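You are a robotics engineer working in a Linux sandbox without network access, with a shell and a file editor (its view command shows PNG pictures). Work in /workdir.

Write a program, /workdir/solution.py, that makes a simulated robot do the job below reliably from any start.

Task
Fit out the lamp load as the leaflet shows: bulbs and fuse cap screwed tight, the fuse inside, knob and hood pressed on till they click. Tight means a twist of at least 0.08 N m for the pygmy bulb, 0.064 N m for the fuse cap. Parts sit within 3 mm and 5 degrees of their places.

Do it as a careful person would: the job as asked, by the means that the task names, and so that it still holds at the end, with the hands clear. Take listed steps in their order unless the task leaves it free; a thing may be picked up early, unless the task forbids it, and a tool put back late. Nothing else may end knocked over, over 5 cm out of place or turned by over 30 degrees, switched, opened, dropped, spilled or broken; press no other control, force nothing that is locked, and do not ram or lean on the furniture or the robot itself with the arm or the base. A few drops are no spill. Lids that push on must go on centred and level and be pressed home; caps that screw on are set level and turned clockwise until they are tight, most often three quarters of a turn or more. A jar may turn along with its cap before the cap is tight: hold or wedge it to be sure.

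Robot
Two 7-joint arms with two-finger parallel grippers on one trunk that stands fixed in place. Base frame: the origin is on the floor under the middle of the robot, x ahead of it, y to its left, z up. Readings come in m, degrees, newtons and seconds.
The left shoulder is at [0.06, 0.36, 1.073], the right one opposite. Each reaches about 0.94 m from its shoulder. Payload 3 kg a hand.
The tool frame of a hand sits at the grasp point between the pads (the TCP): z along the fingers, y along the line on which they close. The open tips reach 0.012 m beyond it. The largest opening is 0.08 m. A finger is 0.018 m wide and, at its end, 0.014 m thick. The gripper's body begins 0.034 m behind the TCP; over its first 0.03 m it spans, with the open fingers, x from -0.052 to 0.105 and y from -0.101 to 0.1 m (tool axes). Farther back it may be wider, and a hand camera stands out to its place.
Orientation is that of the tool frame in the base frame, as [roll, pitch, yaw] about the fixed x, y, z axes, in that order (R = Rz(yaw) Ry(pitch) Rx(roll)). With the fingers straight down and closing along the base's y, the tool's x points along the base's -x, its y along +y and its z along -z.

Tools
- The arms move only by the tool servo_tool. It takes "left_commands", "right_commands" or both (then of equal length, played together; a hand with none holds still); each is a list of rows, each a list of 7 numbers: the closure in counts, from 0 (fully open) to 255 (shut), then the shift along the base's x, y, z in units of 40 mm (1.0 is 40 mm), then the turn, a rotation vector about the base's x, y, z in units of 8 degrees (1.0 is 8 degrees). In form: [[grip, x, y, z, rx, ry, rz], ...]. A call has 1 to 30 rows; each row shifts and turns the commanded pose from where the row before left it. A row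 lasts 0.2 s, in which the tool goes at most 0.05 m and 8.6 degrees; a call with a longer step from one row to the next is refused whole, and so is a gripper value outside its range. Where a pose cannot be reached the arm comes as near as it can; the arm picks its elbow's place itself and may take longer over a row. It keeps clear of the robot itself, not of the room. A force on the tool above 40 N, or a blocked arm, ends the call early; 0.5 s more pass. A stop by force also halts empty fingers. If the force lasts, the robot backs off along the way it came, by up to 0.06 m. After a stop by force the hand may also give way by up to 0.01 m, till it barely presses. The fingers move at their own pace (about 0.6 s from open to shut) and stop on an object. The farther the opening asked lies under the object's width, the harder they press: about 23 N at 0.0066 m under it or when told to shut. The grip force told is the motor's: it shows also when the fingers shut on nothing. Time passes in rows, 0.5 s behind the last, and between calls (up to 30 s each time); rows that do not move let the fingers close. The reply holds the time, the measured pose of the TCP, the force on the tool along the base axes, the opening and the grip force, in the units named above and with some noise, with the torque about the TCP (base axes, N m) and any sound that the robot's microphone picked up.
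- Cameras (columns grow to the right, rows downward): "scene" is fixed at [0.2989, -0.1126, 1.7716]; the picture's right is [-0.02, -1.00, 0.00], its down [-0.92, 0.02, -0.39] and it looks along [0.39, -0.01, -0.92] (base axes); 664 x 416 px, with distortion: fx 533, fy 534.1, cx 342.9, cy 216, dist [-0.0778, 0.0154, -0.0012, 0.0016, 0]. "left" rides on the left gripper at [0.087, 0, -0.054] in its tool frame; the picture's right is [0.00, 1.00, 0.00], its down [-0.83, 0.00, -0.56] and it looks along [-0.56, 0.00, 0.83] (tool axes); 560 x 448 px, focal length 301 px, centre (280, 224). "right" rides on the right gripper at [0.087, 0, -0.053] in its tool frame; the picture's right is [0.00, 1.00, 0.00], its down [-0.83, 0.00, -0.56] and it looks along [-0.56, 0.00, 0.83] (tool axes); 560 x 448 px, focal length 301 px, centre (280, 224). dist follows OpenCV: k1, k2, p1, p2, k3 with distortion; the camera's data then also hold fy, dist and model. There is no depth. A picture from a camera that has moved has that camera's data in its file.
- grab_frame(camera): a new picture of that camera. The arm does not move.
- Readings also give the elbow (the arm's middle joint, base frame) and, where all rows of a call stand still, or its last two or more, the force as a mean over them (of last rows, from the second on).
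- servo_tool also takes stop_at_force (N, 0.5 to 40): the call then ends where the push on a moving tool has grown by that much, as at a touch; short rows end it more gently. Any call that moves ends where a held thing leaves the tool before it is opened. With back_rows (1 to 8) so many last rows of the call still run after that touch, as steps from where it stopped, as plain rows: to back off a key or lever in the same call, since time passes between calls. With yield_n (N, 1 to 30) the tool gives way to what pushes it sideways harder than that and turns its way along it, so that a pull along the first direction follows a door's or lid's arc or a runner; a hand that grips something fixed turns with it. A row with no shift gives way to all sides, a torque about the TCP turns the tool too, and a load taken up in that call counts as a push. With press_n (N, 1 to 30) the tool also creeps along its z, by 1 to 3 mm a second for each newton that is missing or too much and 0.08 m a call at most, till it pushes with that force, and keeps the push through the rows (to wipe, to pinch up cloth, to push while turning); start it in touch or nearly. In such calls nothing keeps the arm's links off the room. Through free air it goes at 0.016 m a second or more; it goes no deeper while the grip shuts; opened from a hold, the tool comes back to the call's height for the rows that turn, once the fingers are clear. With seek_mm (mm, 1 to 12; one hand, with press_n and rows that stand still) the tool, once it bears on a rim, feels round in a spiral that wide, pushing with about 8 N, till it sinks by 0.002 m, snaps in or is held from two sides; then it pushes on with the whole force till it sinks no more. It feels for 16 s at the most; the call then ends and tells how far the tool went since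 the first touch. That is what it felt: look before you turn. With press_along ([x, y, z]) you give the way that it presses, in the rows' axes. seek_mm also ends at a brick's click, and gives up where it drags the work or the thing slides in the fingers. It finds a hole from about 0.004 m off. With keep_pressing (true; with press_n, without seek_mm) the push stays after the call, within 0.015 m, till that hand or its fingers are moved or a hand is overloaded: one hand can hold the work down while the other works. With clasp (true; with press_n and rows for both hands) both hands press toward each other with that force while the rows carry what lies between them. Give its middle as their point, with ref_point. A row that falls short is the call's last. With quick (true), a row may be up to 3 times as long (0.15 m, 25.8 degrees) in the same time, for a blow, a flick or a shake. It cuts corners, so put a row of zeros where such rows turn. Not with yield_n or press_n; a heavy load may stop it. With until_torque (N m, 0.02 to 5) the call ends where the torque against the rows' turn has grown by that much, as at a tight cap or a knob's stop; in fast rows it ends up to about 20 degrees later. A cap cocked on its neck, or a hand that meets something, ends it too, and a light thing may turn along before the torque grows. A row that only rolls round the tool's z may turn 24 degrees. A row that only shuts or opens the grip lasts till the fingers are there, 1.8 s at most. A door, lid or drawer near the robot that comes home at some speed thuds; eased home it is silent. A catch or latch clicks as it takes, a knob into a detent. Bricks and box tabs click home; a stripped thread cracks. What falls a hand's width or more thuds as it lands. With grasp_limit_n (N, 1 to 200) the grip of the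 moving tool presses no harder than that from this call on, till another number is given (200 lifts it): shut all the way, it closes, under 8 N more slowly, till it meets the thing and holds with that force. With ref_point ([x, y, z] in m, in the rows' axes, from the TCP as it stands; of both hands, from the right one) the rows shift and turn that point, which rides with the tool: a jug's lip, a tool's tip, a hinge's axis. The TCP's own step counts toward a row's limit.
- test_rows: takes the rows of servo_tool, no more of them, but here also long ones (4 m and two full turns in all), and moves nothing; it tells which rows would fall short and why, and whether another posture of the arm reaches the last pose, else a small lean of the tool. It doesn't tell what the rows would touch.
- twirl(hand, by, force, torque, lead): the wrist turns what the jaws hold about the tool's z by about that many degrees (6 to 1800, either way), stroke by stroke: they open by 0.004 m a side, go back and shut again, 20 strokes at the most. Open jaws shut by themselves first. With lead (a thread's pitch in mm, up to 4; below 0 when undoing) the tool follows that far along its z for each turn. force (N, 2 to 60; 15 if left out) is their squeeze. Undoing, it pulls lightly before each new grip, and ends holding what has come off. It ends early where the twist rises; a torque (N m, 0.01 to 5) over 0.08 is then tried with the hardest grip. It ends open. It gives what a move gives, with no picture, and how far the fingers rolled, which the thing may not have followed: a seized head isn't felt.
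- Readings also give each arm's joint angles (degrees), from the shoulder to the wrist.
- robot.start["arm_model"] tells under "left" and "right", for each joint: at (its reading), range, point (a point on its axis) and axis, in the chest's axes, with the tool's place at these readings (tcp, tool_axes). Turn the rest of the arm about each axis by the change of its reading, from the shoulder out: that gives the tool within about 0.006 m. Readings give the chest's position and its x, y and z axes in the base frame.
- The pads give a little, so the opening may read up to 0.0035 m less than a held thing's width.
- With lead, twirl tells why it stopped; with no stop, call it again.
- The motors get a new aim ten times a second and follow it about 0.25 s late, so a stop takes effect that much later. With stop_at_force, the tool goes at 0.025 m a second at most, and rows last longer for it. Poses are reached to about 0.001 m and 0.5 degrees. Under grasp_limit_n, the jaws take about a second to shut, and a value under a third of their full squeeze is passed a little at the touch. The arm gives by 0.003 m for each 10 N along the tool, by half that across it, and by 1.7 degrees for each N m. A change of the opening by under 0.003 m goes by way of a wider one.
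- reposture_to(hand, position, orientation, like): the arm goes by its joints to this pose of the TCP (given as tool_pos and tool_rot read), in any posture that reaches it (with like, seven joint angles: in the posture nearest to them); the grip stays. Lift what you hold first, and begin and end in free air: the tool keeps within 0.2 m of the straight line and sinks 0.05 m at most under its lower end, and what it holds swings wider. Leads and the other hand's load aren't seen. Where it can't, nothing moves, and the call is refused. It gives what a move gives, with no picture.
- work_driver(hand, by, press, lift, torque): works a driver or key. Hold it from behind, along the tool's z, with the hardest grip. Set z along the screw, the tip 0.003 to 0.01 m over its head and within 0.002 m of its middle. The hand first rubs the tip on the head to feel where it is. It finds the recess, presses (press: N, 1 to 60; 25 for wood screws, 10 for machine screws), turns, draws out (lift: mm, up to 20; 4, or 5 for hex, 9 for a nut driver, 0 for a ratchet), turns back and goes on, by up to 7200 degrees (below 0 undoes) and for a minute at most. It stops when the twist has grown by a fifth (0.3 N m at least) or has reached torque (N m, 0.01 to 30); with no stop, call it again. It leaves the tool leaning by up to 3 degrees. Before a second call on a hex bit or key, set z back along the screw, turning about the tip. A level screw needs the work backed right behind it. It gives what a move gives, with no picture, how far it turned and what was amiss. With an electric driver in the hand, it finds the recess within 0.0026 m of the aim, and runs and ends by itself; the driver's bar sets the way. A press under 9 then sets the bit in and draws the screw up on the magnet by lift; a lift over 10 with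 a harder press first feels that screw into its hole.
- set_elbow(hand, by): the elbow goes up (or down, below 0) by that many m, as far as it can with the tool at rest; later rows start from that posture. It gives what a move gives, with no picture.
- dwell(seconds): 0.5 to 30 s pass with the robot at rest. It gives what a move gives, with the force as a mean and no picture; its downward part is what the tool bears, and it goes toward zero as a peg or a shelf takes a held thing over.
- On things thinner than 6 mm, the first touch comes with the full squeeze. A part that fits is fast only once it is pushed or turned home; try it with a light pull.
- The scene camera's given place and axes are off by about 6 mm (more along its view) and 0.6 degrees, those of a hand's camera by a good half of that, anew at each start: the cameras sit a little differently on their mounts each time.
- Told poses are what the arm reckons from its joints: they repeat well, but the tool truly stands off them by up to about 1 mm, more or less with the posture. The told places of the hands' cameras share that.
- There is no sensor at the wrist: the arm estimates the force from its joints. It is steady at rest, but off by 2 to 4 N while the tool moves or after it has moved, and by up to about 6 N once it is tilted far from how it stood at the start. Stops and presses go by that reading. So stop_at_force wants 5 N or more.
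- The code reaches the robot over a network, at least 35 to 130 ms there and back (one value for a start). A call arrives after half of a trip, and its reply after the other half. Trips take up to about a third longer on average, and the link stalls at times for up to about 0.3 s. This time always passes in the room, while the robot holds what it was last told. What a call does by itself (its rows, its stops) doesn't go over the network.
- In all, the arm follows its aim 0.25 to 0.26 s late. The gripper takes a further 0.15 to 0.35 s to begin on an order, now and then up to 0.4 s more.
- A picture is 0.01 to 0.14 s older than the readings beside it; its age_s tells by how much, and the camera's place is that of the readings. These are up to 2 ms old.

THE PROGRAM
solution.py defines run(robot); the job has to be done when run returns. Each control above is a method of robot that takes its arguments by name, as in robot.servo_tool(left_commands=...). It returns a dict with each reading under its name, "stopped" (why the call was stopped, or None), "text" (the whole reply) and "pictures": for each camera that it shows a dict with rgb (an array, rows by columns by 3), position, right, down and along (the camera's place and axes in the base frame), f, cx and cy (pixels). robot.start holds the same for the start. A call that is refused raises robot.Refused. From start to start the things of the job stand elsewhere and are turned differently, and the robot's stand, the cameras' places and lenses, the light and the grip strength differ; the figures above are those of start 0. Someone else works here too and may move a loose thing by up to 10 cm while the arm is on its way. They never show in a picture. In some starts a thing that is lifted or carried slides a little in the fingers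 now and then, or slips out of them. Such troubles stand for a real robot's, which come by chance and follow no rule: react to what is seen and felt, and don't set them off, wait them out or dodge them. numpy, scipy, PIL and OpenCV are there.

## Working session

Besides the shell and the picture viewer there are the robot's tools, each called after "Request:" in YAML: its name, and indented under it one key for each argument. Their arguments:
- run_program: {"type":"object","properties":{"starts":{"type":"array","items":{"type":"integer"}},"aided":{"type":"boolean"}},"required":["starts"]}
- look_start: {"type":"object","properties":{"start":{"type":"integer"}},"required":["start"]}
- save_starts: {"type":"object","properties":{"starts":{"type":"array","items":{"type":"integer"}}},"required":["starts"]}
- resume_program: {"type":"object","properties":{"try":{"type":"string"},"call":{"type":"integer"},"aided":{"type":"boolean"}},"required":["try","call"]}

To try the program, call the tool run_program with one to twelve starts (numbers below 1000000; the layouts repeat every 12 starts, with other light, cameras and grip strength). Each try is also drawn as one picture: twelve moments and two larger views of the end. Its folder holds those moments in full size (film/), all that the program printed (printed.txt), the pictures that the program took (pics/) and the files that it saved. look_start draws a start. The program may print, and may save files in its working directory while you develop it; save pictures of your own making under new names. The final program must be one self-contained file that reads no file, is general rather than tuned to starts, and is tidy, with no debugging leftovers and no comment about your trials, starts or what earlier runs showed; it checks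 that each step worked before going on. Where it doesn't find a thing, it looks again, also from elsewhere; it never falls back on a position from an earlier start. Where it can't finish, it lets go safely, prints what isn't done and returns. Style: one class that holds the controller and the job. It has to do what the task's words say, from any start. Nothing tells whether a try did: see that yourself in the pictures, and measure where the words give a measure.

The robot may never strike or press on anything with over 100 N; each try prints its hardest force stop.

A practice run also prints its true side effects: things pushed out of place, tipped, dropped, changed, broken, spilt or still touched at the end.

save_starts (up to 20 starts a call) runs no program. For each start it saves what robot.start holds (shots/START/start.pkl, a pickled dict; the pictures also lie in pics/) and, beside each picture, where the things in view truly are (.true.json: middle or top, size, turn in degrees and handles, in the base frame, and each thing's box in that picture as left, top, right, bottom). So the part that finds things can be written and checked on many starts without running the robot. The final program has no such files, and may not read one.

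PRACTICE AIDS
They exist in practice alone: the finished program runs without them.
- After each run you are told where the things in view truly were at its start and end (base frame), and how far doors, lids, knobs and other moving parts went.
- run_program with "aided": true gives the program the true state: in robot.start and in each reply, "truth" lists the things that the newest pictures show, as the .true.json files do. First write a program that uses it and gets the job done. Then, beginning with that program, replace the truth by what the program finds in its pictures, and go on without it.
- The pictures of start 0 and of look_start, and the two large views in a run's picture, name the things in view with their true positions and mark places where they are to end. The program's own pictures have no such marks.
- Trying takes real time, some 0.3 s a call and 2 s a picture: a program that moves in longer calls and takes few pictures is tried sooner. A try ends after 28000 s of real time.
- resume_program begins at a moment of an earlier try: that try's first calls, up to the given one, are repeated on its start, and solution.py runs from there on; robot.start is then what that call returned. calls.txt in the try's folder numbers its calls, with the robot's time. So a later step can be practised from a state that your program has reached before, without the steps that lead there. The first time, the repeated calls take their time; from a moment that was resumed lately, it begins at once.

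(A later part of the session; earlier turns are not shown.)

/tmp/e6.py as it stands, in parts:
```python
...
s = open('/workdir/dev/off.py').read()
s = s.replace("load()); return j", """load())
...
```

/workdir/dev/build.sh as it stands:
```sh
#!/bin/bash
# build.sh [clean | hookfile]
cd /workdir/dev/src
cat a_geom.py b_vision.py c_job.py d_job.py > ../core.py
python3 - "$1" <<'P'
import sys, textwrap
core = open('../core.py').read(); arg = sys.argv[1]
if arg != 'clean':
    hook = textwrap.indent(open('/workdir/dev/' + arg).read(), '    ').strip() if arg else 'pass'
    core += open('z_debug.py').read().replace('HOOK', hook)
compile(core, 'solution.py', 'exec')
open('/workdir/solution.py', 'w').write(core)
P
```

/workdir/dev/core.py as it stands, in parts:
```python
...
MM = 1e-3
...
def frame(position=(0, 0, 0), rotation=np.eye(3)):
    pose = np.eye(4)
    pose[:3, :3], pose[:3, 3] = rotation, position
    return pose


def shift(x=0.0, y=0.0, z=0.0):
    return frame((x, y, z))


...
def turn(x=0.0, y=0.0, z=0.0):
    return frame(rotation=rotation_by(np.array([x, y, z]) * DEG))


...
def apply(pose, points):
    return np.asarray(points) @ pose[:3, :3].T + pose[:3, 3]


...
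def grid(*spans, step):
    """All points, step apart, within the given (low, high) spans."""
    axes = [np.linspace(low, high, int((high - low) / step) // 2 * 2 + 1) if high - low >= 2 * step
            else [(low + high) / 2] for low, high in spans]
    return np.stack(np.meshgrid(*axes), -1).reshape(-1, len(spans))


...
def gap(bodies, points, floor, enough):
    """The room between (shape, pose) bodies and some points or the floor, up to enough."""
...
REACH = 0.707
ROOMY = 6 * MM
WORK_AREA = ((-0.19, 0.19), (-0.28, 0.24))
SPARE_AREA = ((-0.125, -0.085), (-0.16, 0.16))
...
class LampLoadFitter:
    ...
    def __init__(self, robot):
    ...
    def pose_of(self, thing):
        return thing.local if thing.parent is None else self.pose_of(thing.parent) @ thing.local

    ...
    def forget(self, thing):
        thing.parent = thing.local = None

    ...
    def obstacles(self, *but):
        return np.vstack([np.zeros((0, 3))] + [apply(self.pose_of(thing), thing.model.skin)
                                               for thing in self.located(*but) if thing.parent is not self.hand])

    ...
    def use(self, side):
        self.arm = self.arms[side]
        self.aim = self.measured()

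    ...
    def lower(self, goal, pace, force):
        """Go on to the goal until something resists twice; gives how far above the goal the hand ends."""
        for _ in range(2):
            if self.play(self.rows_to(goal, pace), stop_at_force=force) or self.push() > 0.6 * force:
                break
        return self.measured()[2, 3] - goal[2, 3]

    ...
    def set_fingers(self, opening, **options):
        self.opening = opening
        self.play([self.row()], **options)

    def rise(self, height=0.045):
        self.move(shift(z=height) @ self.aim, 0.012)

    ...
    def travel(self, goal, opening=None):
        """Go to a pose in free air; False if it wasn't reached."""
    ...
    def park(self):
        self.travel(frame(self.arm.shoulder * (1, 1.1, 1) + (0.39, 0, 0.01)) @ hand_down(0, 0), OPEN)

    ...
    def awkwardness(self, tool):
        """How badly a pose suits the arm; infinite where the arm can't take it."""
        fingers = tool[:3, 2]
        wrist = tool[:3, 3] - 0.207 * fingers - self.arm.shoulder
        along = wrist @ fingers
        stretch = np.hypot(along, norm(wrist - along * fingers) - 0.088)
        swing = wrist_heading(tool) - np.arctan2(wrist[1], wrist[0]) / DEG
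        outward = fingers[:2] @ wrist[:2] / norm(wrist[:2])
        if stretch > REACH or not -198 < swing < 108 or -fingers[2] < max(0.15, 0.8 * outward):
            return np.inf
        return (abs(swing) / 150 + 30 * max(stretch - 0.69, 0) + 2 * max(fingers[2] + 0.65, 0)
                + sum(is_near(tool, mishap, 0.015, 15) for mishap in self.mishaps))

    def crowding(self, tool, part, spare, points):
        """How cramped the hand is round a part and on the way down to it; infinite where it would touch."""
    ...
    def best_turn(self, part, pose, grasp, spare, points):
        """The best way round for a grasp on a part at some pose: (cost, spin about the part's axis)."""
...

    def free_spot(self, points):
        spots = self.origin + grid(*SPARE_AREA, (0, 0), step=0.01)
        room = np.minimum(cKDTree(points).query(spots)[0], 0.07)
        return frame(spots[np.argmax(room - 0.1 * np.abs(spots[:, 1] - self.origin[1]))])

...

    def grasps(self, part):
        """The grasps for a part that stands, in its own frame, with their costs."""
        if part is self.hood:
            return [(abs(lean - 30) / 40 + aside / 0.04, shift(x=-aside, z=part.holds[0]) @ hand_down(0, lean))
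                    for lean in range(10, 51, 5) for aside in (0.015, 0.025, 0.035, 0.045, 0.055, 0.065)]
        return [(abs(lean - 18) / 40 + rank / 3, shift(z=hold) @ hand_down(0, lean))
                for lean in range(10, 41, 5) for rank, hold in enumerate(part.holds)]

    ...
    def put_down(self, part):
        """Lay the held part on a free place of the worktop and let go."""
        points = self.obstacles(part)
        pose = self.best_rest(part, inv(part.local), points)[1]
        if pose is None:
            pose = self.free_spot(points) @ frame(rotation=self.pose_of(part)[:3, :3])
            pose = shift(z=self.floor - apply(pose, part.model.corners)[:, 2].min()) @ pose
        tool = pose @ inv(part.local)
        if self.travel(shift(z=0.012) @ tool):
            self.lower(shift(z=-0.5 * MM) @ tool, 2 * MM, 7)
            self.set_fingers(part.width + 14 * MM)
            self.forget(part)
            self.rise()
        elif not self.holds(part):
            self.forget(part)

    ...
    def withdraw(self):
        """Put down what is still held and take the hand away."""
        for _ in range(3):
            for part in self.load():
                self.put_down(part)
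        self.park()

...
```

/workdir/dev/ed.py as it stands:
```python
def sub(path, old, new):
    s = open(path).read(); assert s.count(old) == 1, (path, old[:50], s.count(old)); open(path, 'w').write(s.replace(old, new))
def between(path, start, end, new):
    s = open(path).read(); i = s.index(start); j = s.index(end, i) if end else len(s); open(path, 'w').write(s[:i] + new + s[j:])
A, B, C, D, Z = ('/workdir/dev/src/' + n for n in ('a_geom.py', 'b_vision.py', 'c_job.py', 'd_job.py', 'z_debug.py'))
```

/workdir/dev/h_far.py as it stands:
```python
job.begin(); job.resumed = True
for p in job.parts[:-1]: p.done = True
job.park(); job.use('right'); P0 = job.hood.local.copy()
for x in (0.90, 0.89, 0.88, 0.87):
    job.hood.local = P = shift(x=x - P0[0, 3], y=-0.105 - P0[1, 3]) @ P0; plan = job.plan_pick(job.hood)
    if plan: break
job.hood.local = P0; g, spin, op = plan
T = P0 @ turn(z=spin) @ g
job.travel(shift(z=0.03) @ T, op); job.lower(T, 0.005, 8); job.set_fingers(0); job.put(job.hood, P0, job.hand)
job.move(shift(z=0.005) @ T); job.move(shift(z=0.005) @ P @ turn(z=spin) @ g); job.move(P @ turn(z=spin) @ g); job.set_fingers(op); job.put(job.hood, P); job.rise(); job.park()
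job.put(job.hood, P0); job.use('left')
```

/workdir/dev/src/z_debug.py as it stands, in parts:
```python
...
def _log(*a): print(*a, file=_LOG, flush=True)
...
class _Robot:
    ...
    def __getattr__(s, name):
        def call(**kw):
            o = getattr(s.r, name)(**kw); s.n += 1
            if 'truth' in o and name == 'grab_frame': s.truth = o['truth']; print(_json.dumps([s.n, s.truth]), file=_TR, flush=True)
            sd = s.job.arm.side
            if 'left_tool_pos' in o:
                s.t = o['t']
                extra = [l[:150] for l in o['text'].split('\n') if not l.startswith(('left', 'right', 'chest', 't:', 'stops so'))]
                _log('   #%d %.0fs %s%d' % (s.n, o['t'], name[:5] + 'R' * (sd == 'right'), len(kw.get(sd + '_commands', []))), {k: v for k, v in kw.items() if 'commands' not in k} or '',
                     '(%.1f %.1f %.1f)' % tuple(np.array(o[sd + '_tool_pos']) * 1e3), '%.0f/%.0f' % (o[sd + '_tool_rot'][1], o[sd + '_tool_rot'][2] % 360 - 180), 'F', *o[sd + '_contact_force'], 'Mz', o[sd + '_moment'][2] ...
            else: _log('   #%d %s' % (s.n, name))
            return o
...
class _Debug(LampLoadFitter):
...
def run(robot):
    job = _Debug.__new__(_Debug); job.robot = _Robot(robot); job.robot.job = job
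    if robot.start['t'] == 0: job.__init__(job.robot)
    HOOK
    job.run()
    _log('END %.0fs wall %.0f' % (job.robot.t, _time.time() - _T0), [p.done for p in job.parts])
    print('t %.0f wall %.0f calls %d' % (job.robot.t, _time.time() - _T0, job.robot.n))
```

Request:
run_program:
  starts: [31,35]
  aided: true

```text
start 31: the program crashed; ended at 56 s after 12 calls; force stops 0; side effects: none; picture: runs/027_start31/film.png
truly, at the start (base frame, m): slim fuse middle [0.83, 0.195, 0.76], turned -104.0 degrees; pygmy bulb middle [0.693, 0.23, 0.771], turned -104.0 degrees; pygmy bulb middle [0.739, 0.219, 0.771], turned -104.0 degrees; pygmy bulb middle [0.784, 0.207, 0.771], turned -104.0 degrees; fuse cap middle [0.657, 0.048, 0.753], turned -72.0 degrees; cream knob middle [0.674, -0.024, 0.749], turned -115.0 degrees; amber hood middle [0.81, -0.09, 0.78], turned -10.0 degrees; soldering iron middle [0.66, 0.5, 0.802], turned 0.0 degrees; iron cord middle [0.658, 0.429, 0.767]; iron rest middle [0.67, 0.5, 0.789], turned -90.0 degrees; lamp load case middle [0.795, 0.06, 0.772], turned -90.0 degrees; bulb rack middle [0.761, 0.213, 0.748], turned -104.0 degrees; brass wool middle [0.7, 0.6, 0.783], slid to -0.0 (shut 0.0, open 0.012); brass wool pot middle [0.7, 0.6, 0.775], turned -90.0 degrees
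truly, at the end (base frame, m): slim fuse middle [0.83, 0.195, 0.76], turned -104.0 degrees; pygmy bulb middle [0.693, 0.23, 0.771], turned -104.0 degrees; pygmy bulb middle [0.739, 0.219, 0.771], turned -104.0 degrees; pygmy bulb middle [0.784, 0.207, 0.771], turned -104.0 degrees; fuse cap middle [0.657, 0.048, 0.753], turned -72.0 degrees; cream knob middle [0.674, -0.024, 0.749], turned -115.0 degrees; amber hood middle [0.81, -0.09, 0.78], turned -10.0 degrees; soldering iron middle [0.66, 0.5, 0.802], turned 0.0 degrees; iron cord middle [0.658, 0.429, 0.767]; iron rest middle [0.67, 0.5, 0.789], turned -90.0 degrees; brass wool middle [0.7, 0.6, 0.783], slid to -0.0 (shut 0.0, open 0.012); brass wool pot middle [0.7, 0.6, 0.775], turned -90.0 degrees
truly, parts that move: brass wool slides from 0 (shut) to 12 (open) mm: -0 at the start, -0 to -0 on the way, -0 at the end; top drawer unit drawer slides from 0 (shut) to 485 (open) mm: 0 at the start, 0 to 0 on the way, 0 at the end
Traceback (most recent call last):
  File "solution.py", line 1241, in run
    job.hood.local = P0; g, spin, op = plan
                         ^^^^^^^^^^^
TypeError: cannot unpack non-iterable NoneType object

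start 35: the program ran to its end; ended at 216 s after 91 calls; force stops 0; side effects: none; picture: runs/027_start35/film.png
truly, at the start (base frame, m): slim fuse middle [0.843, 0.196, 0.76], turned -91.0 degrees; pygmy bulb middle [0.702, 0.199, 0.771], turned -91.0 degrees; pygmy bulb middle [0.749, 0.198, 0.771], turned -91.0 degrees; pygmy bulb middle [0.796, 0.197, 0.771], turned -91.0 degrees; fuse cap middle [0.684, 0.086, 0.753], turned -103.0 degrees; cream knob middle [0.712, 0.008, 0.749], turned -88.0 degrees; amber hood middle [0.809, -0.099, 0.78], turned 6.0 degrees; soldering iron middle [0.66, 0.5, 0.802], turned 0.0 degrees; iron cord middle [0.658, 0.429, 0.767]; iron rest middle [0.671, 0.5, 0.789], turned -90.0 degrees; bulb rack middle [0.772, 0.198, 0.748], turned -91.0 degrees; lamp load case middle [0.795, 0.06, 0.772], turned -90.0 degrees; brass wool middle [0.7, 0.6, 0.783], slid to -0.0 (shut 0.0, open 0.012); brass wool pot middle [0.7, 0.6, 0.775], turned -90.0 degrees
truly, at the end (base frame, m): slim fuse middle [0.843, 0.196, 0.76], turned -91.0 degrees; pygmy bulb middle [0.702, 0.199, 0.771], turned -91.0 degrees; pygmy bulb middle [0.749, 0.198, 0.771], turned -91.0 degrees; pygmy bulb middle [0.796, 0.197, 0.771], turned -91.0 degrees; fuse cap middle [0.684, 0.086, 0.753], turned -103.0 degrees; cream knob middle [0.712, 0.008, 0.749], turned -88.0 degrees; amber hood middle [0.817, 0.06, 0.817], turned -90.0 degrees; soldering iron middle [0.66, 0.5, 0.802], turned 0.0 degrees; iron cord middle [0.658, 0.429, 0.767]; iron rest middle [0.671, 0.5, 0.789], turned -90.0 degrees; leaflet middle [0.87, -0.384, 0.873], turned -88.0 degrees
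truly, parts that move: brass wool slides from 0 (shut) to 12 (open) mm: -0 at the start, -0 to -0 on the way, -0 at the end; top drawer unit drawer slides from 0 (shut) to 485 (open) mm: 0 at the start, 0 to 0 on the way, 0 at the end; bottom right parts cabinet drawer slides from 0 (shut) to 125 (open) mm: 0 at the start, 0 to 0 on the way, 0 at the end; middle drawer unit drawer slides from 0 (shut) to 485 (open) mm: 0 at the start, 0 to 0 on the way, 0 at the end
t 216 wall 243 calls 91
```

```bash
cd /workdir/dev; awk '/>> fetch/{f=1} /press/{f=0} f' ../runs/027_start35/log.txt | cut -c1-150 | head -60
```

```text
>> fetch hood #31 93s wall 120
   #32 112s servo18  (449.8 395.8 1083.1) 0/0 F 1.7 1.2 0.1 Mz -0.14 w80.0 0.0 off -0.1 -0.2 0.1|-0.1 -0.1 0.3 
 plan_pick hood ->   (890.3 -105.3 739.2) h5.8 t0.1  err(0.3 -0.3 -0.8) true yaw 6.0 tilt 0 
   #33 117s servoR19  (626.1 50.8 1064.2) -5/-0 F -0.9 0.6 -0.6 Mz 0.02 w79.8 0.0 off 0.4 -0.6 0.3|0.1 0.1 -0.1 
   #34 grab_frame
>> pick hood #34 117s wall 133
   #35 121s servoR16  (825.5 -112.4 854.7) 50/6 F 1.1 1.0 1.3 Mz -0.02 w66.9 0.1 off -0.1 -0.6 0.5|-0.2 0.1 -0.0 
   #36 grab_frame
 track hood -> True 0.95/157 0.95/157 (891.3 -104.7 739.3) h6.3 t0.1  err(1.3 0.3 -0.7) true yaw 6.0 tilt 0 
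   #37 122s servoR2  (826.8 -112.2 841.0) 50/7 F 0.8 1.6 -0.3 Mz 0.03 w66.9 0.0 off 0.2 -0.4 -0.2|-0.2 0.1 0.0 
   #38 124s servoR7 {'stop_at_force': 8} (826.7 -111.5 809.4) 50/7 F 0.7 1.5 0.4 Mz -0.01 w66.9 0.0 off 0.1 0.3 0.2|-0.2 0.1 0.1 
   #39 125s servoR1  (826.8 -111.9 809.1) 50/7 F 0.8 1.4 -0.5 Mz 0.02 w66.9 0.1 off 0.2 -0.1 -0.1|-0.2 0.1 0.0 
   #40 grab_frame
 track hood -> True 0.93/200 0.93/200 (891.2 -105.0 739.5) h6.0 t0.1  err(1.3 0.1 -0.5) true yaw 6.0 tilt 0 
 track hood -> True 0.93/358 0.93/358 (891.2 -105.0 739.4) h6.0 t0.1  err(1.3 0.1 -0.6) true yaw 6.0 tilt 0 
   #41 126s servoR2  (826.8 -111.9 809.1) 50/7 F 0.8 1.7 -0.7 Mz 0.02 w66.9 0.1 off 0.1 -0.2 -0.4|-0.2 0.0 0.3 
   #42 128s servoR1 {'grasp_limit_n': 200} (826.7 -111.9 809.5) 50/7 F -0.2 0.7 0.6 Mz 0.04 w52.8 42.9 off 0.0 -0.2 0.0|-0.2 0.0 0.3 
>> withdraw  #42 128s wall 142
>> put_down hood #42 128s wall 142
   #43 132s servoR19  (637.8 -13.8 821.6) 50/-59 F -0.3 1.0 -1.4 Mz 0.1 w52.8 43.1 off 0.3 0.1 0.2|-0.1 0.4 0.3 
   #44 134s servoR7 {'stop_at_force': 7} (637.7 -13.7 810.0) 50/-59 F -0.3 0.1 1.8 Mz 0.09 w52.8 43.1 off 0.2 0.2 1.1|-0.2 0.2 0.3 
   #45 135s servoR1  (637.8 -13.7 808.6) 50/-59 F 0.6 0.8 0.8 Mz 0.01 w66.9 0.1 off 0.3 0.2 -0.3|-0.2 0.2 0.2 
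   #46 137s servoR5  (637.8 -14.2 853.6) 50/-59 F 0.2 1.7 0.4 Mz -0.04 w66.9 0.1 off 0.3 -0.3 -0.3|-0.1 0.1 0.3 
```

View /workdir/runs/027_start35/film.png

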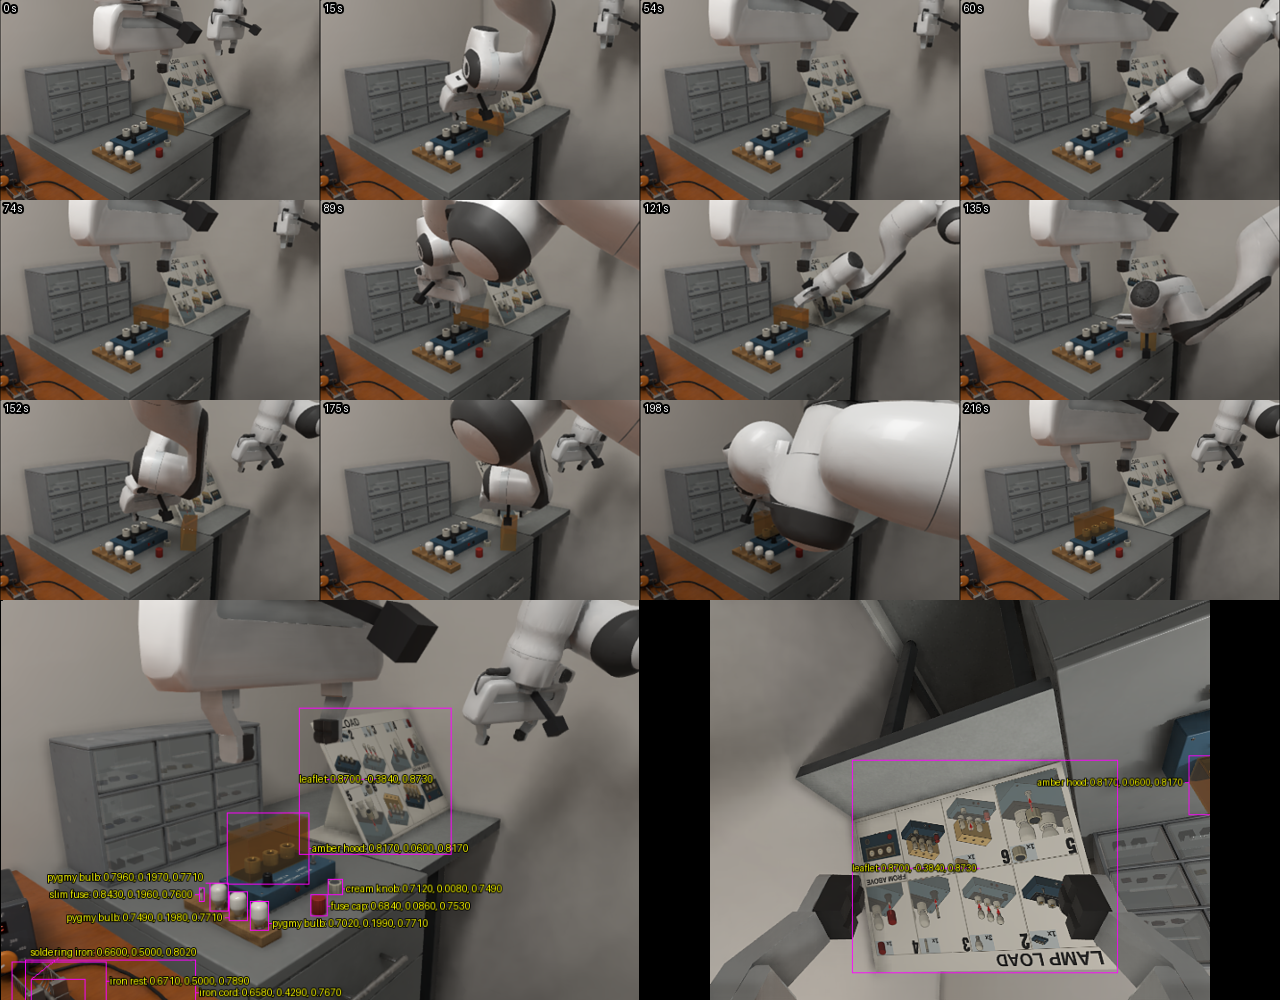

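```bash
cd /workdir/dev; grep -A14 "   #46 " ../runs/027_start35/log.txt | cut -c1-330; grep "servoR" ../runs/027_start35/log.txt | head -12 | cut -c1-200; grep -n "^46\|^47" -A0 ../runs/027_start35/calls.txt | cut -c1-600
```

```text
   #46 137s servoR5  (637.8 -14.2 853.6) 50/-59 F 0.2 1.7 0.4 Mz -0.04 w66.9 0.1 off 0.3 -0.3 -0.3|-0.1 0.1 0.3 
   #47 141s servoR20  (524.0 -236.3 1004.5) 21/-23 F 1.3 0.9 -0.4 Mz 0.1 w79.8 0.0 off 74.1 159.7 -78.5|-4.6 -20.4 -22.9 ['the right forearm leant on something, up to 98 N', 'hardest press of base, trunk or arm so far: 43 N', 'stopped in row 12 (right hand): the arm was blocked (forearm on something outside); the commanded pose 
>> survey hood #47 141s wall 155
   #48 145s servo16  (626.3 50.6 1065.3) -5/0 F -0.3 0.3 -2.1 Mz -0.12 w80.0 0.1 off 0.0 0.3 0.3|-0.1 0.1 0.0 ['hardest press of base, trunk or arm so far: 43 N']
   #49 grab_frame
 track case -> True 0.93/349 0.93/349 (794.8 59.6 739.3) h0.2 t0.0  err(-0.2 -0.5 1.1) true yaw -90.0 tilt 0 
 track rack -> True 0.97/155 0.97/155 (771.2 196.9 739.0) h-1.3 t0.0  err(-0.8 -1.1 -1.0) true yaw -91.0 tilt 0 
 track hood -> False  LOST  TRUE [([0.669, -0.068, 0.78], 0)] 
   #50 148s servo15  (716.2 79.9 952.7) 0/35 F 0.5 0.8 0.3 Mz -0.04 w80.0 0.1 off -0.6 0.6 0.3|0.2 0.2 -0.3 ['hardest press of base, trunk or arm so far: 43 N']
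   #51 grab_frame
   #52 152s servo15  (724.5 85.9 874.5) 22/-20 F 0.2 0.6 1.0 Mz 0.04 w80.0 0.1 off -0.8 0.5 0.5|-0.0 -0.3 0.0 ['hardest press of base, trunk or arm so far: 43 N']
   #53 grab_frame
   #54 156s servo15  (794.7 119.6 895.1) 10/-90 F 0.0 1.2 0.4 Mz -0.08 w80.0 0.2 off -0.5 0.8 0.7|-0.3 -0.1 -0.3 ['hardest press of base, trunk or arm so far: 43 N']
   #55 grab_frame
   #56 160s servo15  (704.9 42.4 985.7) 0/-50 F 0.6 0.4 -0.8 Mz -0.01 w80.0 0.0 off -0.3 0.7 0.2|-0.2 -0.2 -0.3 ['hardest press of base, trunk or arm so far: 43 N']
   #1 4s servoR14  (449.5 -395.8 1083.0) 0/0 F 0.3 0.7 0.3 Mz -0.03 w80.0 0.0 off -0.4 0.2 0.0|0.0 0.0 0.0 
   #13 58s servoR19  (745.2 -106.7 839.3) 50/6 F 1.0 1.9 0.4 Mz 0.11 w67.1 0.1 off -0.2 -0.2 0.2|-0.1 0.1 -0.1 
   #14 60s servoR7 {'stop_at_force': 8} (745.3 -106.4 809.6) 50/6 F -0.5 1.7 1.1 Mz 0.01 w67.1 0.0 off -0.1 0.1 0.5|-0.1 0.1 -0.1 
   #15 62s servoR1  (745.3 -106.4 809.5) 50/6 F -0.9 0.9 0.9 Mz -0.03 w52.8 42.9 off -0.1 0.1 0.4|-0.1 0.1 -0.0 
   #16 63s servoR2  (745.4 -106.5 813.6) 50/6 F 1.6 1.1 -1.1 Mz 0.06 w52.8 43.1 off 0.0 -0.0 -0.5|-0.1 0.2 -0.1 
   #17 65s servoR10  (825.5 -112.1 814.3) 50/6 F -0.3 1.2 -1.2 Mz 0.13 w52.8 42.6 off 0.1 -0.5 0.2|-0.1 0.2 -0.0 
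   #18 66s servoR2  (825.5 -111.8 809.6) 50/6 F 1.2 1.2 0.8 Mz -0.01 w52.8 43.1 off 0.1 -0.2 0.5|-0.1 0.1 -0.0 
   #19 67s servoR1  (825.5 -111.8 809.6) 50/6 F 0.9 1.1 1.7 Mz -0.01 w67.8 0.1 off 0.1 -0.2 0.5|-0.1 0.1 -0.0 
   #20 69s servoR5  (825.4 -111.6 854.2) 50/6 F 1.6 0.6 -0.7 Mz 0.13 w67.8 0.0 off 0.0 -0.0 0.1|-0.1 0.1 -0.0 
   #21 74s servoR22  (449.9 -396.1 1083.3) 0/-0 F 0.7 0.5 0.5 Mz 0.06 w79.8 0.1 off 0.0 -0.1 0.3|-0.0 0.0 -0.3 
   #33 117s servoR19  (626.1 50.8 1064.2) -5/-0 F -0.9 0.6 -0.6 Mz 0.02 w79.8 0.0 off 0.4 -0.6 0.3|0.1 0.1 -0.1 
   #35 121s servoR16  (825.5 -112.4 854.7) 50/6 F 1.1 1.0 1.3 Mz -0.02 w66.9 0.1 off -0.1 -0.6 0.5|-0.2 0.1 -0.0 
46:46 136.9 s servo_tool
47:47 140.9 s servo_tool
```

```bash
cd /workdir/dev; grep -l "leant\|hardest press" ../runs/*/log.txt; cat > h_elbow.py <<'E'
print([(k, robot.start[k]) for k in ('right_elbow', 'right_joint angles', 'right_tool_pos', 'left_elbow')])
return
E
python3 - <<'E'
import sys; sys.path.insert(0, '/workdir/dev')
from ed import *
sub(Z, "'w%.1f' % (o[sd + '_grip_width'] * 1e3),", "'E(%.0f %.0f %.0f)' % tuple(np.array(o[sd + '_elbow']) * 1e3), 'w%.1f' % (o[sd + '_grip_width'] * 1e3),")
sub(Z, "    if robot.start['t'] == 0: job.__init__(job.robot)", "    if robot.start['t'] == 0: job.__init__(job.robot)")
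E
./build.sh h_elbow.py
```

```text
../runs/027_start35/log.txt
```

Request:
resume_program:
  try: "027_start35"
  call: 47
  aided: true

```text
start 35: the program ran to its end; ended at 141 s after 0 calls; force stops 0; side effects: none; picture: runs/028_start35/film.png
truly, at the start (base frame, m): slim fuse middle [0.843, 0.196, 0.76], turned -91.0 degrees; pygmy bulb middle [0.702, 0.199, 0.771], turned -91.0 degrees; pygmy bulb middle [0.749, 0.198, 0.771], turned -91.0 degrees; pygmy bulb middle [0.796, 0.197, 0.771], turned -91.0 degrees; fuse cap middle [0.684, 0.086, 0.753], turned -103.0 degrees; cream knob middle [0.712, 0.008, 0.749], turned -88.0 degrees; amber hood middle [0.809, -0.099, 0.78], turned 6.0 degrees; soldering iron middle [0.66, 0.5, 0.802], turned 0.0 degrees; iron cord middle [0.658, 0.429, 0.767]; iron rest middle [0.671, 0.5, 0.789], turned -90.0 degrees; bulb rack middle [0.772, 0.198, 0.748], turned -91.0 degrees; lamp load case middle [0.795, 0.06, 0.772], turned -90.0 degrees; brass wool middle [0.7, 0.6, 0.783], slid to -0.0 (shut 0.0, open 0.012); brass wool pot middle [0.7, 0.6, 0.775], turned -90.0 degrees
truly, at the end (base frame, m): slim fuse middle [0.843, 0.196, 0.76], turned -91.0 degrees; pygmy bulb middle [0.702, 0.199, 0.771], turned -91.0 degrees; pygmy bulb middle [0.749, 0.198, 0.771], turned -91.0 degrees; pygmy bulb middle [0.796, 0.197, 0.771], turned -91.0 degrees; fuse cap middle [0.684, 0.086, 0.753], turned -103.0 degrees; cream knob middle [0.712, 0.008, 0.749], turned -88.0 degrees; amber hood middle [0.669, -0.068, 0.78], turned -60.0 degrees; soldering iron middle [0.66, 0.5, 0.802], turned 0.0 degrees; iron cord middle [0.658, 0.429, 0.767]; iron rest middle [0.671, 0.5, 0.789], turned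 -90.0 degrees; leaflet middle [0.87, -0.384, 0.873], turned -88.0 degrees; brass wool middle [0.7, 0.6, 0.783], slid to -0.0 (shut 0.0, open 0.012); brass wool pot middle [0.7, 0.6, 0.775], turned -90.0 degrees
truly, parts that move: brass wool slides from 0 (shut) to 12 (open) mm: -0 at the start, -0 to -0 on the way, -0 at the end; top drawer unit drawer slides from 0 (shut) to 485 (open) mm: 0 at the start, 0 to 0 on the way, 0 at the end; middle drawer unit drawer slides from 0 (shut) to 485 (open) mm: 0 at the start, 0 to 0 on the way, 0 at the end
[('right_elbow', [0.1219, -0.4801, 1.37]), ('right_joint angles', [83.9, -27.0, -65.1, 143.7, -57.4, 47.1, 81.8]), ('right_tool_pos', [0.5239, -0.2362, 1.0046]), ('left_elbow', [0.0042, 0.2411, 1.3721])]
```

```bash
cd /workdir/dev; cat > /tmp/e7.py <<'E'
import sys, re; sys.path.insert(0, '/workdir/dev')
from ed import *
sub(C, "ROOMY = 6 * MM\n", "SWINGS = dict(left=(-198, 108), right=(-60, 30))  # a wider swing would turn the right elbow out to the wall\nROOMY = 6 * MM\n")
sub(D, "        if stretch > REACH or not -198 < swing < 108 or", "        least, most = SWINGS[self.arm.side]\n        if stretch > REACH or not least < swing < most or")
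sub(C, "self.arm.shoulder * (1, 1.1, 1) + (0.39, 0, 0.01)", "self.arm.shoulder + (0.38, 0, 0.01)")
between(D, "    def free_spot(self", "    def grasps(self", '''    def free_places(self, part, stance, points):
        """Poses on the worktop in which a part has room round it, the roomiest first."""
        stance = stance @ frame(-part.model.middle)
        stance = shift(z=-apply(stance, part.model.corners)[:, 2].min()) @ stance
        poses = [frame(self.origin + spot) @ stance for spot in grid(*SPARE_AREA, (0, 0), step=0.018)]
        rooms = [gap([(part.model, pose)], points, -np.inf, 0.05) - 0.03 * norm(pose[:3, 3] - self.origin) for pose in poses]
        return [poses[k] for k in np.argsort(rooms)[::-1] if rooms[k] > 0]

    def best_rest(self, part, grasp, points):
        """The best way to put a part down on the worktop, for a new grip: (cost, the part's pose)."""
        stances = [turn(z=yaw) @ turn(y=90) for yaw in (160, 190, 120, 230, 80, 270)]
        if part is self.hood:
            stances = [np.eye(4), turn(z=90)]
        elif part is self.cap or part is self.knob:
            stances.insert(0, np.eye(4))
        for rank, stance in enumerate(stances):
            for pose in self.free_places(part, stance, points)[:4]:
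                cost, spin = self.best_turn(part, pose, grasp, 14 * MM, points)
                if cost < np.inf:
                    return 3 * rank + cost, pose @ turn(z=spin)
        return np.inf, None

''')
between(D, "            pose = self.free_spot(points)", "        tool = pose @ inv(part.local)", '''            pose = next(iter(self.free_places(part, frame(rotation=self.pose_of(part)[:3, :3]), points)), self.pose_of(part))
''')
E
python3 /tmp/e7.py; ./build.sh; (timeout 500 python3 t12.py 026_start{35,36} > /tmp/a.txt & timeout 500 python3 t12.py 026_start{42,43} > /tmp/b.txt; wait; cat /tmp/a.txt /tmp/b.txt)
```

```text
start35 hood [ 810. -100.] leaflet [ 768. -179.]: none(894 -121 h5 gap23) 
start36 hood [ 751. -106.] leaflet [ 804. -174.]: 
Counter({'left': 23, 'none': 1})
start42 hood [792. -94.] leaflet [ 804. -175.]: right(876 -114 h-12 gap19) 
start43 hood [810. -90.] leaflet [ 814. -172.]: right(897 -106 h-11 gap26) right(878 -105 h-11 gap26) right(884 -82 h-11 gap9) right(873 -101 h-11 gap28) right(875 -83 h-11 gap10) right(873 -90 h-11 gap17) 
Counter({'left': 17, 'right': 7})
```

```bash
cd /workdir/dev; cat > /tmp/e8.py <<'E'
import sys, re; sys.path.insert(0, '/workdir/dev')
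from ed import *
between(D, "        stances = [turn(z=yaw) @ turn(y=90) for yaw in (160", "        for rank, stance in", """        lying = [turn(z=yaw) @ turn(y=90) for yaw in (160, 190, 120, 230, 80, 270)]
        stances = [np.eye(4), *([turn(z=90)] if part is self.hood else lying)]
""")
E
python3 /tmp/e8.py
cat > h_lay.py <<'E'
def _skip(s, part): s.set_fingers(part.width + 7 * MM); s.rise(); part.done = True
_Debug.screw = _skip
_rng = np.random.default_rng(int(robot.start['left_tool_pos'][0] * 1e4))
_set_in = _Debug.set_in; _laid = []
def _lay(s, part):
    if part is s.hood or part is s.bulbs[1] or any(p is part for p in _laid): return _set_in(s, part)
    _laid.append(part); points = s.obstacles(part); grasp = inv(part.local)
    for k in range(200):
        yaw = _rng.uniform(-180, 60); lean = -65 if part is not s.knob else -68
        places = s.free_places(part, turn(z=yaw) @ turn(y=-lean), points)
        tool = places[int(_rng.integers(0, 4))] @ grasp
        if s.awkwardness(tool) < np.inf and s.crowding(tool, part, 14 * MM, points) < np.inf: break
        places = s.free_places(part, turn(z=yaw) @ turn(y=40), points)
        tool = places[int(_rng.integers(0, 4))] @ grasp
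        if k > 60 and s.awkwardness(tool) < np.inf and s.crowding(tool, part, 14 * MM, points) < np.inf: break
    else: return _set_in(s, part)
    _log('DROP', part.name, k)
    s.travel(shift(z=0.012) @ tool); s.lower(tool, 2 * MM, 7); s.set_fingers(part.width + 14 * MM); s.forget(part); s.rise()
_Debug.set_in = _lay
_asm = _Debug.assemble
def _try(s, part):
    try: _asm(s, part)
    except RuntimeError as e:
        _log('FAILED', e); print('FAILED', e); s.withdraw(); s.use('left'); part.done = True
_Debug.assemble = _try
E
sed -i 's/^for x in (0.90, 0.89, 0.88, 0.87):/for x, y in product((0.90, 0.89, 0.88), (-0.105, -0.095, -0.088)):/; s/y=-0.105 - P0/y=y - P0/' h_far.py
cat > h_mix.py <<'E'
if abs(robot.start['left_tool_pos'][0] - X0) < 1e-4: pass
E
./build.sh h_lay.py
```

```text
(no output)
```

Request:
run_program:
  starts: [33,34,36,38]
  aided: true

```text
start 33: the program ran to its end; ended at 1011 s after 492 calls; force stops 0; side effects: none; picture: runs/029_start33/film.png
truly, at the start (base frame, m): slim fuse middle [0.841, 0.243, 0.76], turned -92.0 degrees; pygmy bulb middle [0.7, 0.247, 0.771], turned -92.0 degrees; pygmy bulb middle [0.747, 0.245, 0.771], turned -92.0 degrees; pygmy bulb middle [0.794, 0.244, 0.771], turned -92.0 degrees; fuse cap middle [0.709, 0.158, 0.753], turned -88.0 degrees; cream knob middle [0.685, 0.052, 0.749], turned -103.0 degrees; amber hood middle [0.781, -0.099, 0.78], turned -8.0 degrees; soldering iron middle [0.66, 0.5, 0.802], turned 0.0 degrees; iron cord middle [0.658, 0.429, 0.767]; iron rest middle [0.67, 0.5, 0.789], turned -90.0 degrees; bulb rack middle [0.77, 0.245, 0.748], turned -92.0 degrees; brass wool middle [0.7, 0.6, 0.783], slid to -0.0 (shut 0.0, open 0.012); brass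 wool pot middle [0.7, 0.6, 0.775], turned -90.0 degrees; temperature dial middle [0.836, 0.499, 0.79], turned to 0.0 degrees (shut 0.0, open 240.0); lamp load case middle [0.795, 0.06, 0.772], turned -90.0 degrees; soldering station switch middle [0.855, 0.553, 0.798], slid to 0.0 (shut 0.0, open 0.01)
truly, at the end (base frame, m): slim fuse middle [0.664, 0.101, 0.743], turned 95.0 degrees; pygmy bulb middle [0.817, 0.016, 0.822], turned -176.0 degrees; pygmy bulb middle [0.819, 0.104, 0.822], turned -148.0 degrees; pygmy bulb middle [0.818, 0.06, 0.823], turned -125.0 degrees; fuse cap middle [0.768, 0.118, 0.803], turned -135.0 degrees; cream knob middle [0.67, 0.06, 0.752], turned 72.0 degrees; amber hood middle [0.818, 0.06, 0.817], turned -91.0 degrees; soldering iron middle [0.66, 0.5, 0.802], turned 0.0 degrees; iron cord middle [0.658, 0.429, 0.767]; iron rest middle [0.67, 0.5, 0.789], turned -90.0 degrees
truly, parts that move: brass wool slides from 0 (shut) to 12 (open) mm: -0 at the start, -0 to -0 on the way, -0 at the end; temperature dial turns from 0 (shut) to 240 (open) degrees: 0 at the start, 0 to 0 on the way, 0 at the end; soldering station switch slides from 0 (shut) to 10 (open) mm: 0 at the start, 0 to 0 on the way, 0 at the end; top drawer unit drawer slides from 0 (shut) to 485 (open) mm: 0 at the start, 0 to 0 on the way, 0 at the end; middle drawer unit drawer slides from 0 (shut) to 485 (open) mm: 0 at the start, 0 to 0 on the way, 0 at the end
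FAILED the fuse cannot be gripped where it is
FAILED the knob could not be fitted
t 1011 wall 1112 calls 492

start 34: the program ran to its end; ended at 655 s after 328 calls; force stops 0; side effects: none; picture: runs/029_start34/film.png
truly, at the start (base frame, m): slim fuse middle [0.853, 0.213, 0.76], turned -85.0 degrees; pygmy bulb middle [0.713, 0.2, 0.771], turned -85.0 degrees; pygmy bulb middle [0.76, 0.204, 0.771], turned -85.0 degrees; pygmy bulb middle [0.807, 0.209, 0.771], turned -85.0 degrees; fuse cap middle [0.667, 0.139, 0.753], turned -90.0 degrees; cream knob middle [0.689, 0.059, 0.749], turned -55.0 degrees; amber hood middle [0.82, -0.088, 0.78], turned -1.0 degrees; iron cord middle [0.658, 0.429, 0.767]; soldering iron middle [0.66, 0.5, 0.802], turned 0.0 degrees; iron rest middle [0.671, 0.5, 0.789], turned -90.0 degrees; leaflet middle [0.81, -0.384, 0.873], turned -91.0 degrees; bulb rack middle [0.783, 0.207, 0.748], turned -85.0 degrees
truly, at the end (base frame, m): slim fuse middle [0.671, -0.021, 0.743], turned 105.0 degrees; pygmy bulb middle [0.817, 0.016, 0.822], turned -110.0 degrees; pygmy bulb middle [0.817, 0.104, 0.822], turned -141.0 degrees; pygmy bulb middle [0.817, 0.06, 0.823], turned -152.0 degrees; fuse cap middle [0.67, -0.058, 0.752], turned 144.0 degrees; cream knob middle [0.766, 0.002, 0.79], turned -42.0 degrees; amber hood middle [0.817, 0.06, 0.817], turned -90.0 degrees; soldering iron middle [0.66, 0.5, 0.802], turned 0.0 degrees; iron cord middle [0.658, 0.429, 0.767]; iron rest middle [0.671, 0.5, 0.789], turned -90.0 degrees; leaflet middle [0.81, -0.384, 0.873], turned -91.0 degrees
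truly, parts that move: top drawer unit drawer slides from 0 (shut) to 485 (open) mm: 0 at the start, 0 to 0 on the way, 0 at the end; top middle parts cabinet drawer slides from 0 (shut) to 125 (open) mm: 0 at the start, 0 to 0 on the way, 0 at the end; top right parts cabinet drawer slides from 0 (shut) to 125 (open) mm: 0 at the start, 0 to 0 on the way, 0 at the end; middle drawer unit drawer slides from 0 (shut) to 485 (open) mm: 0 at the start, 0 to 0 on the way, 0 at the end; middle middle parts cabinet drawer slides from 0 (shut) to 125 (open) mm: 0 at the start, 0 to 0 on the way, 0 at the end; bottom left parts cabinet drawer slides from 0 (shut) to 125 (open) mm: 0 at the start, 0 to 0 on the way, 0 at the end
FAILED the fuse cannot be gripped where it is
FAILED the fuse cap cannot be gripped where it is
t 655 wall 744 calls 328

start 36: the program ran to its end; ended at 1059 s after 506 calls; force stops 0; side effects: none; picture: runs/029_start36/film.png
truly, at the start (base frame, m): slim fuse middle [0.837, 0.224, 0.76], turned -88.0 degrees; pygmy bulb middle [0.696, 0.218, 0.771], turned -88.0 degrees; pygmy bulb middle [0.743, 0.22, 0.771], turned -88.0 degrees; pygmy bulb middle [0.79, 0.222, 0.771], turned -88.0 degrees; fuse cap middle [0.681, 0.076, 0.753], turned -95.0 degrees; cream knob middle [0.687, -0.016, 0.749], turned -91.0 degrees; amber hood middle [0.751, -0.105, 0.78], turned 11.0 degrees; iron cord middle [0.658, 0.429, 0.767]; soldering iron middle [0.66, 0.5, 0.802], turned 0.0 degrees; bulb rack middle [0.766, 0.221, 0.748], turned -88.0 degrees; iron rest middle [0.67, 0.5, 0.789], turned -90.0 degrees; lamp load case middle [0.795, 0.06, 0.772], turned -90.0 degrees
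truly, at the end (base frame, m): slim fuse middle [0.667, 0.139, 0.743], turned 92.0 degrees; pygmy bulb middle [0.817, 0.016, 0.822], turned -88.0 degrees; pygmy bulb middle [0.818, 0.104, 0.822], turned -143.0 degrees; pygmy bulb middle [0.817, 0.06, 0.823], turned -100.0 degrees; fuse cap middle [0.767, 0.118, 0.803], turned -169.0 degrees; cream knob middle [0.669, 0.06, 0.752], turned 72.0 degrees; amber hood middle [0.817, 0.06, 0.817], turned -90.0 degrees; soldering iron middle [0.66, 0.5, 0.802], turned 0.0 degrees; iron cord middle [0.658, 0.429, 0.767]; iron rest middle [0.67, 0.5, 0.789], turned -90.0 degrees
truly, parts that move: top drawer unit drawer slides from 0 (shut) to 485 (open) mm: 0 at the start, 0 to 0 on the way, 0 at the end; temperature dial turns from 0 (shut) to 240 (open) degrees: 0 at the start, 0 to 0 on the way, 0 at the end; soldering station switch slides from 0 (shut) to 10 (open) mm: 0 at the start, 0 to 0 on the way, 0 at the end; middle drawer unit drawer slides from 0 (shut) to 485 (open) mm: 0 at the start, 0 to 0 on the way, 0 at the end; top left parts cabinet drawer slides from 0 (shut) to 125 (open) mm: 0 at the start, 0 to 0 on the way, 0 at the end; middle left parts cabinet drawer slides from 0 (shut) to 125 (open) mm: 0 at the start, 0 to 0 on the way, 0 at the end
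FAILED the fuse cannot be gripped where it is
FAILED the knob could not be fitted
t 1059 wall 1154 calls 506

start 38: the program ran to its end; ended at 866 s after 391 calls; force stops 0; side effects: none; picture: runs/029_start38/film.png
truly, at the start (base frame, m): slim fuse middle [0.868, 0.24, 0.76], turned -84.0 degrees; pygmy bulb middle [0.727, 0.226, 0.771], turned -84.0 degrees; pygmy bulb middle [0.774, 0.231, 0.771], turned -84.0 degrees; pygmy bulb middle [0.821, 0.235, 0.771], turned -84.0 degrees; fuse cap middle [0.706, 0.172, 0.753], turned -79.0 degrees; cream knob middle [0.661, 0.031, 0.749], turned -114.0 degrees; amber hood middle [0.77, -0.112, 0.78], turned -3.0 degrees; soldering iron middle [0.66, 0.5, 0.802], turned 0.0 degrees; iron cord middle [0.658, 0.429, 0.767]; lamp load case middle [0.795, 0.06, 0.772], turned -90.0 degrees; iron rest middle [0.67, 0.5, 0.789], turned -90.0 degrees; leaflet middle [0.899, -0.383, 0.873], turned -90.0 degrees; brass wool middle [0.7, 0.6, 0.783], slid to -0.0 (shut 0.0, open 0.012); bulb rack middle [0.797, 0.233, 0.748], turned -84.0 degrees; brass wool pot middle [0.7, 0.6, 0.775], turned -90.0 degrees; film capacitor middle [1.083, -0.098, 0.923], turned -107.0 degrees
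truly, at the end (base frame, m): slim fuse middle [0.69, 0.081, 0.743], turned 179.0 degrees; pygmy bulb middle [0.817, 0.017, 0.822], turned -112.0 degrees; pygmy bulb middle [0.817, 0.105, 0.822], turned -140.0 degrees; pygmy bulb middle [0.817, 0.061, 0.823], turned -113.0 degrees; fuse cap middle [0.691, 0.175, 0.752], turned 69.0 degrees; cream knob middle [0.766, 0.002, 0.79], turned -98.0 degrees; amber hood middle [0.817, 0.061, 0.817], turned -89.0 degrees; soldering iron middle [0.66, 0.5, 0.802], turned 0.0 degrees; iron cord middle [0.658, 0.429, 0.767]; iron rest middle [0.67, 0.5, 0.789], turned -90.0 degrees
truly, parts that move: brass wool slides from 0 (shut) to 12 (open) mm: -0 at the start, -0 to -0 on the way, -0 at the end; temperature dial turns from 0 (shut) to 240 (open) degrees: 0 at the start, 0 to 0 on the way, 0 at the end; top drawer unit drawer slides from 0 (shut) to 485 (open) mm: 0 at the start, 0 to 0 on the way, 0 at the end; soldering station switch slides from 0 (shut) to 10 (open) mm: 0 at the start, 0 to 0 on the way, 0 at the end; middle drawer unit drawer slides from 0 (shut) to 485 (open) mm: 0 at the start, 0 to 0 on the way, 0 at the end; bottom left parts cabinet drawer slides from 0 (shut) to 125 (open) mm: 0 at the start, 0 to 0 on the way, 0 at the end; middle left parts cabinet drawer slides from 0 (shut) to 125 (open) mm: 0 at the start, 0 to 0 on the way, 0 at the end; top middle parts cabinet drawer slides from 0 (shut) to 125 (open) mm: 0 at the start, 0 to 0 on the way, 0 at the end
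FAILED the fuse cannot be gripped where it is
FAILED the fuse cap could not be fitted
t 866 wall 889 calls 391
```

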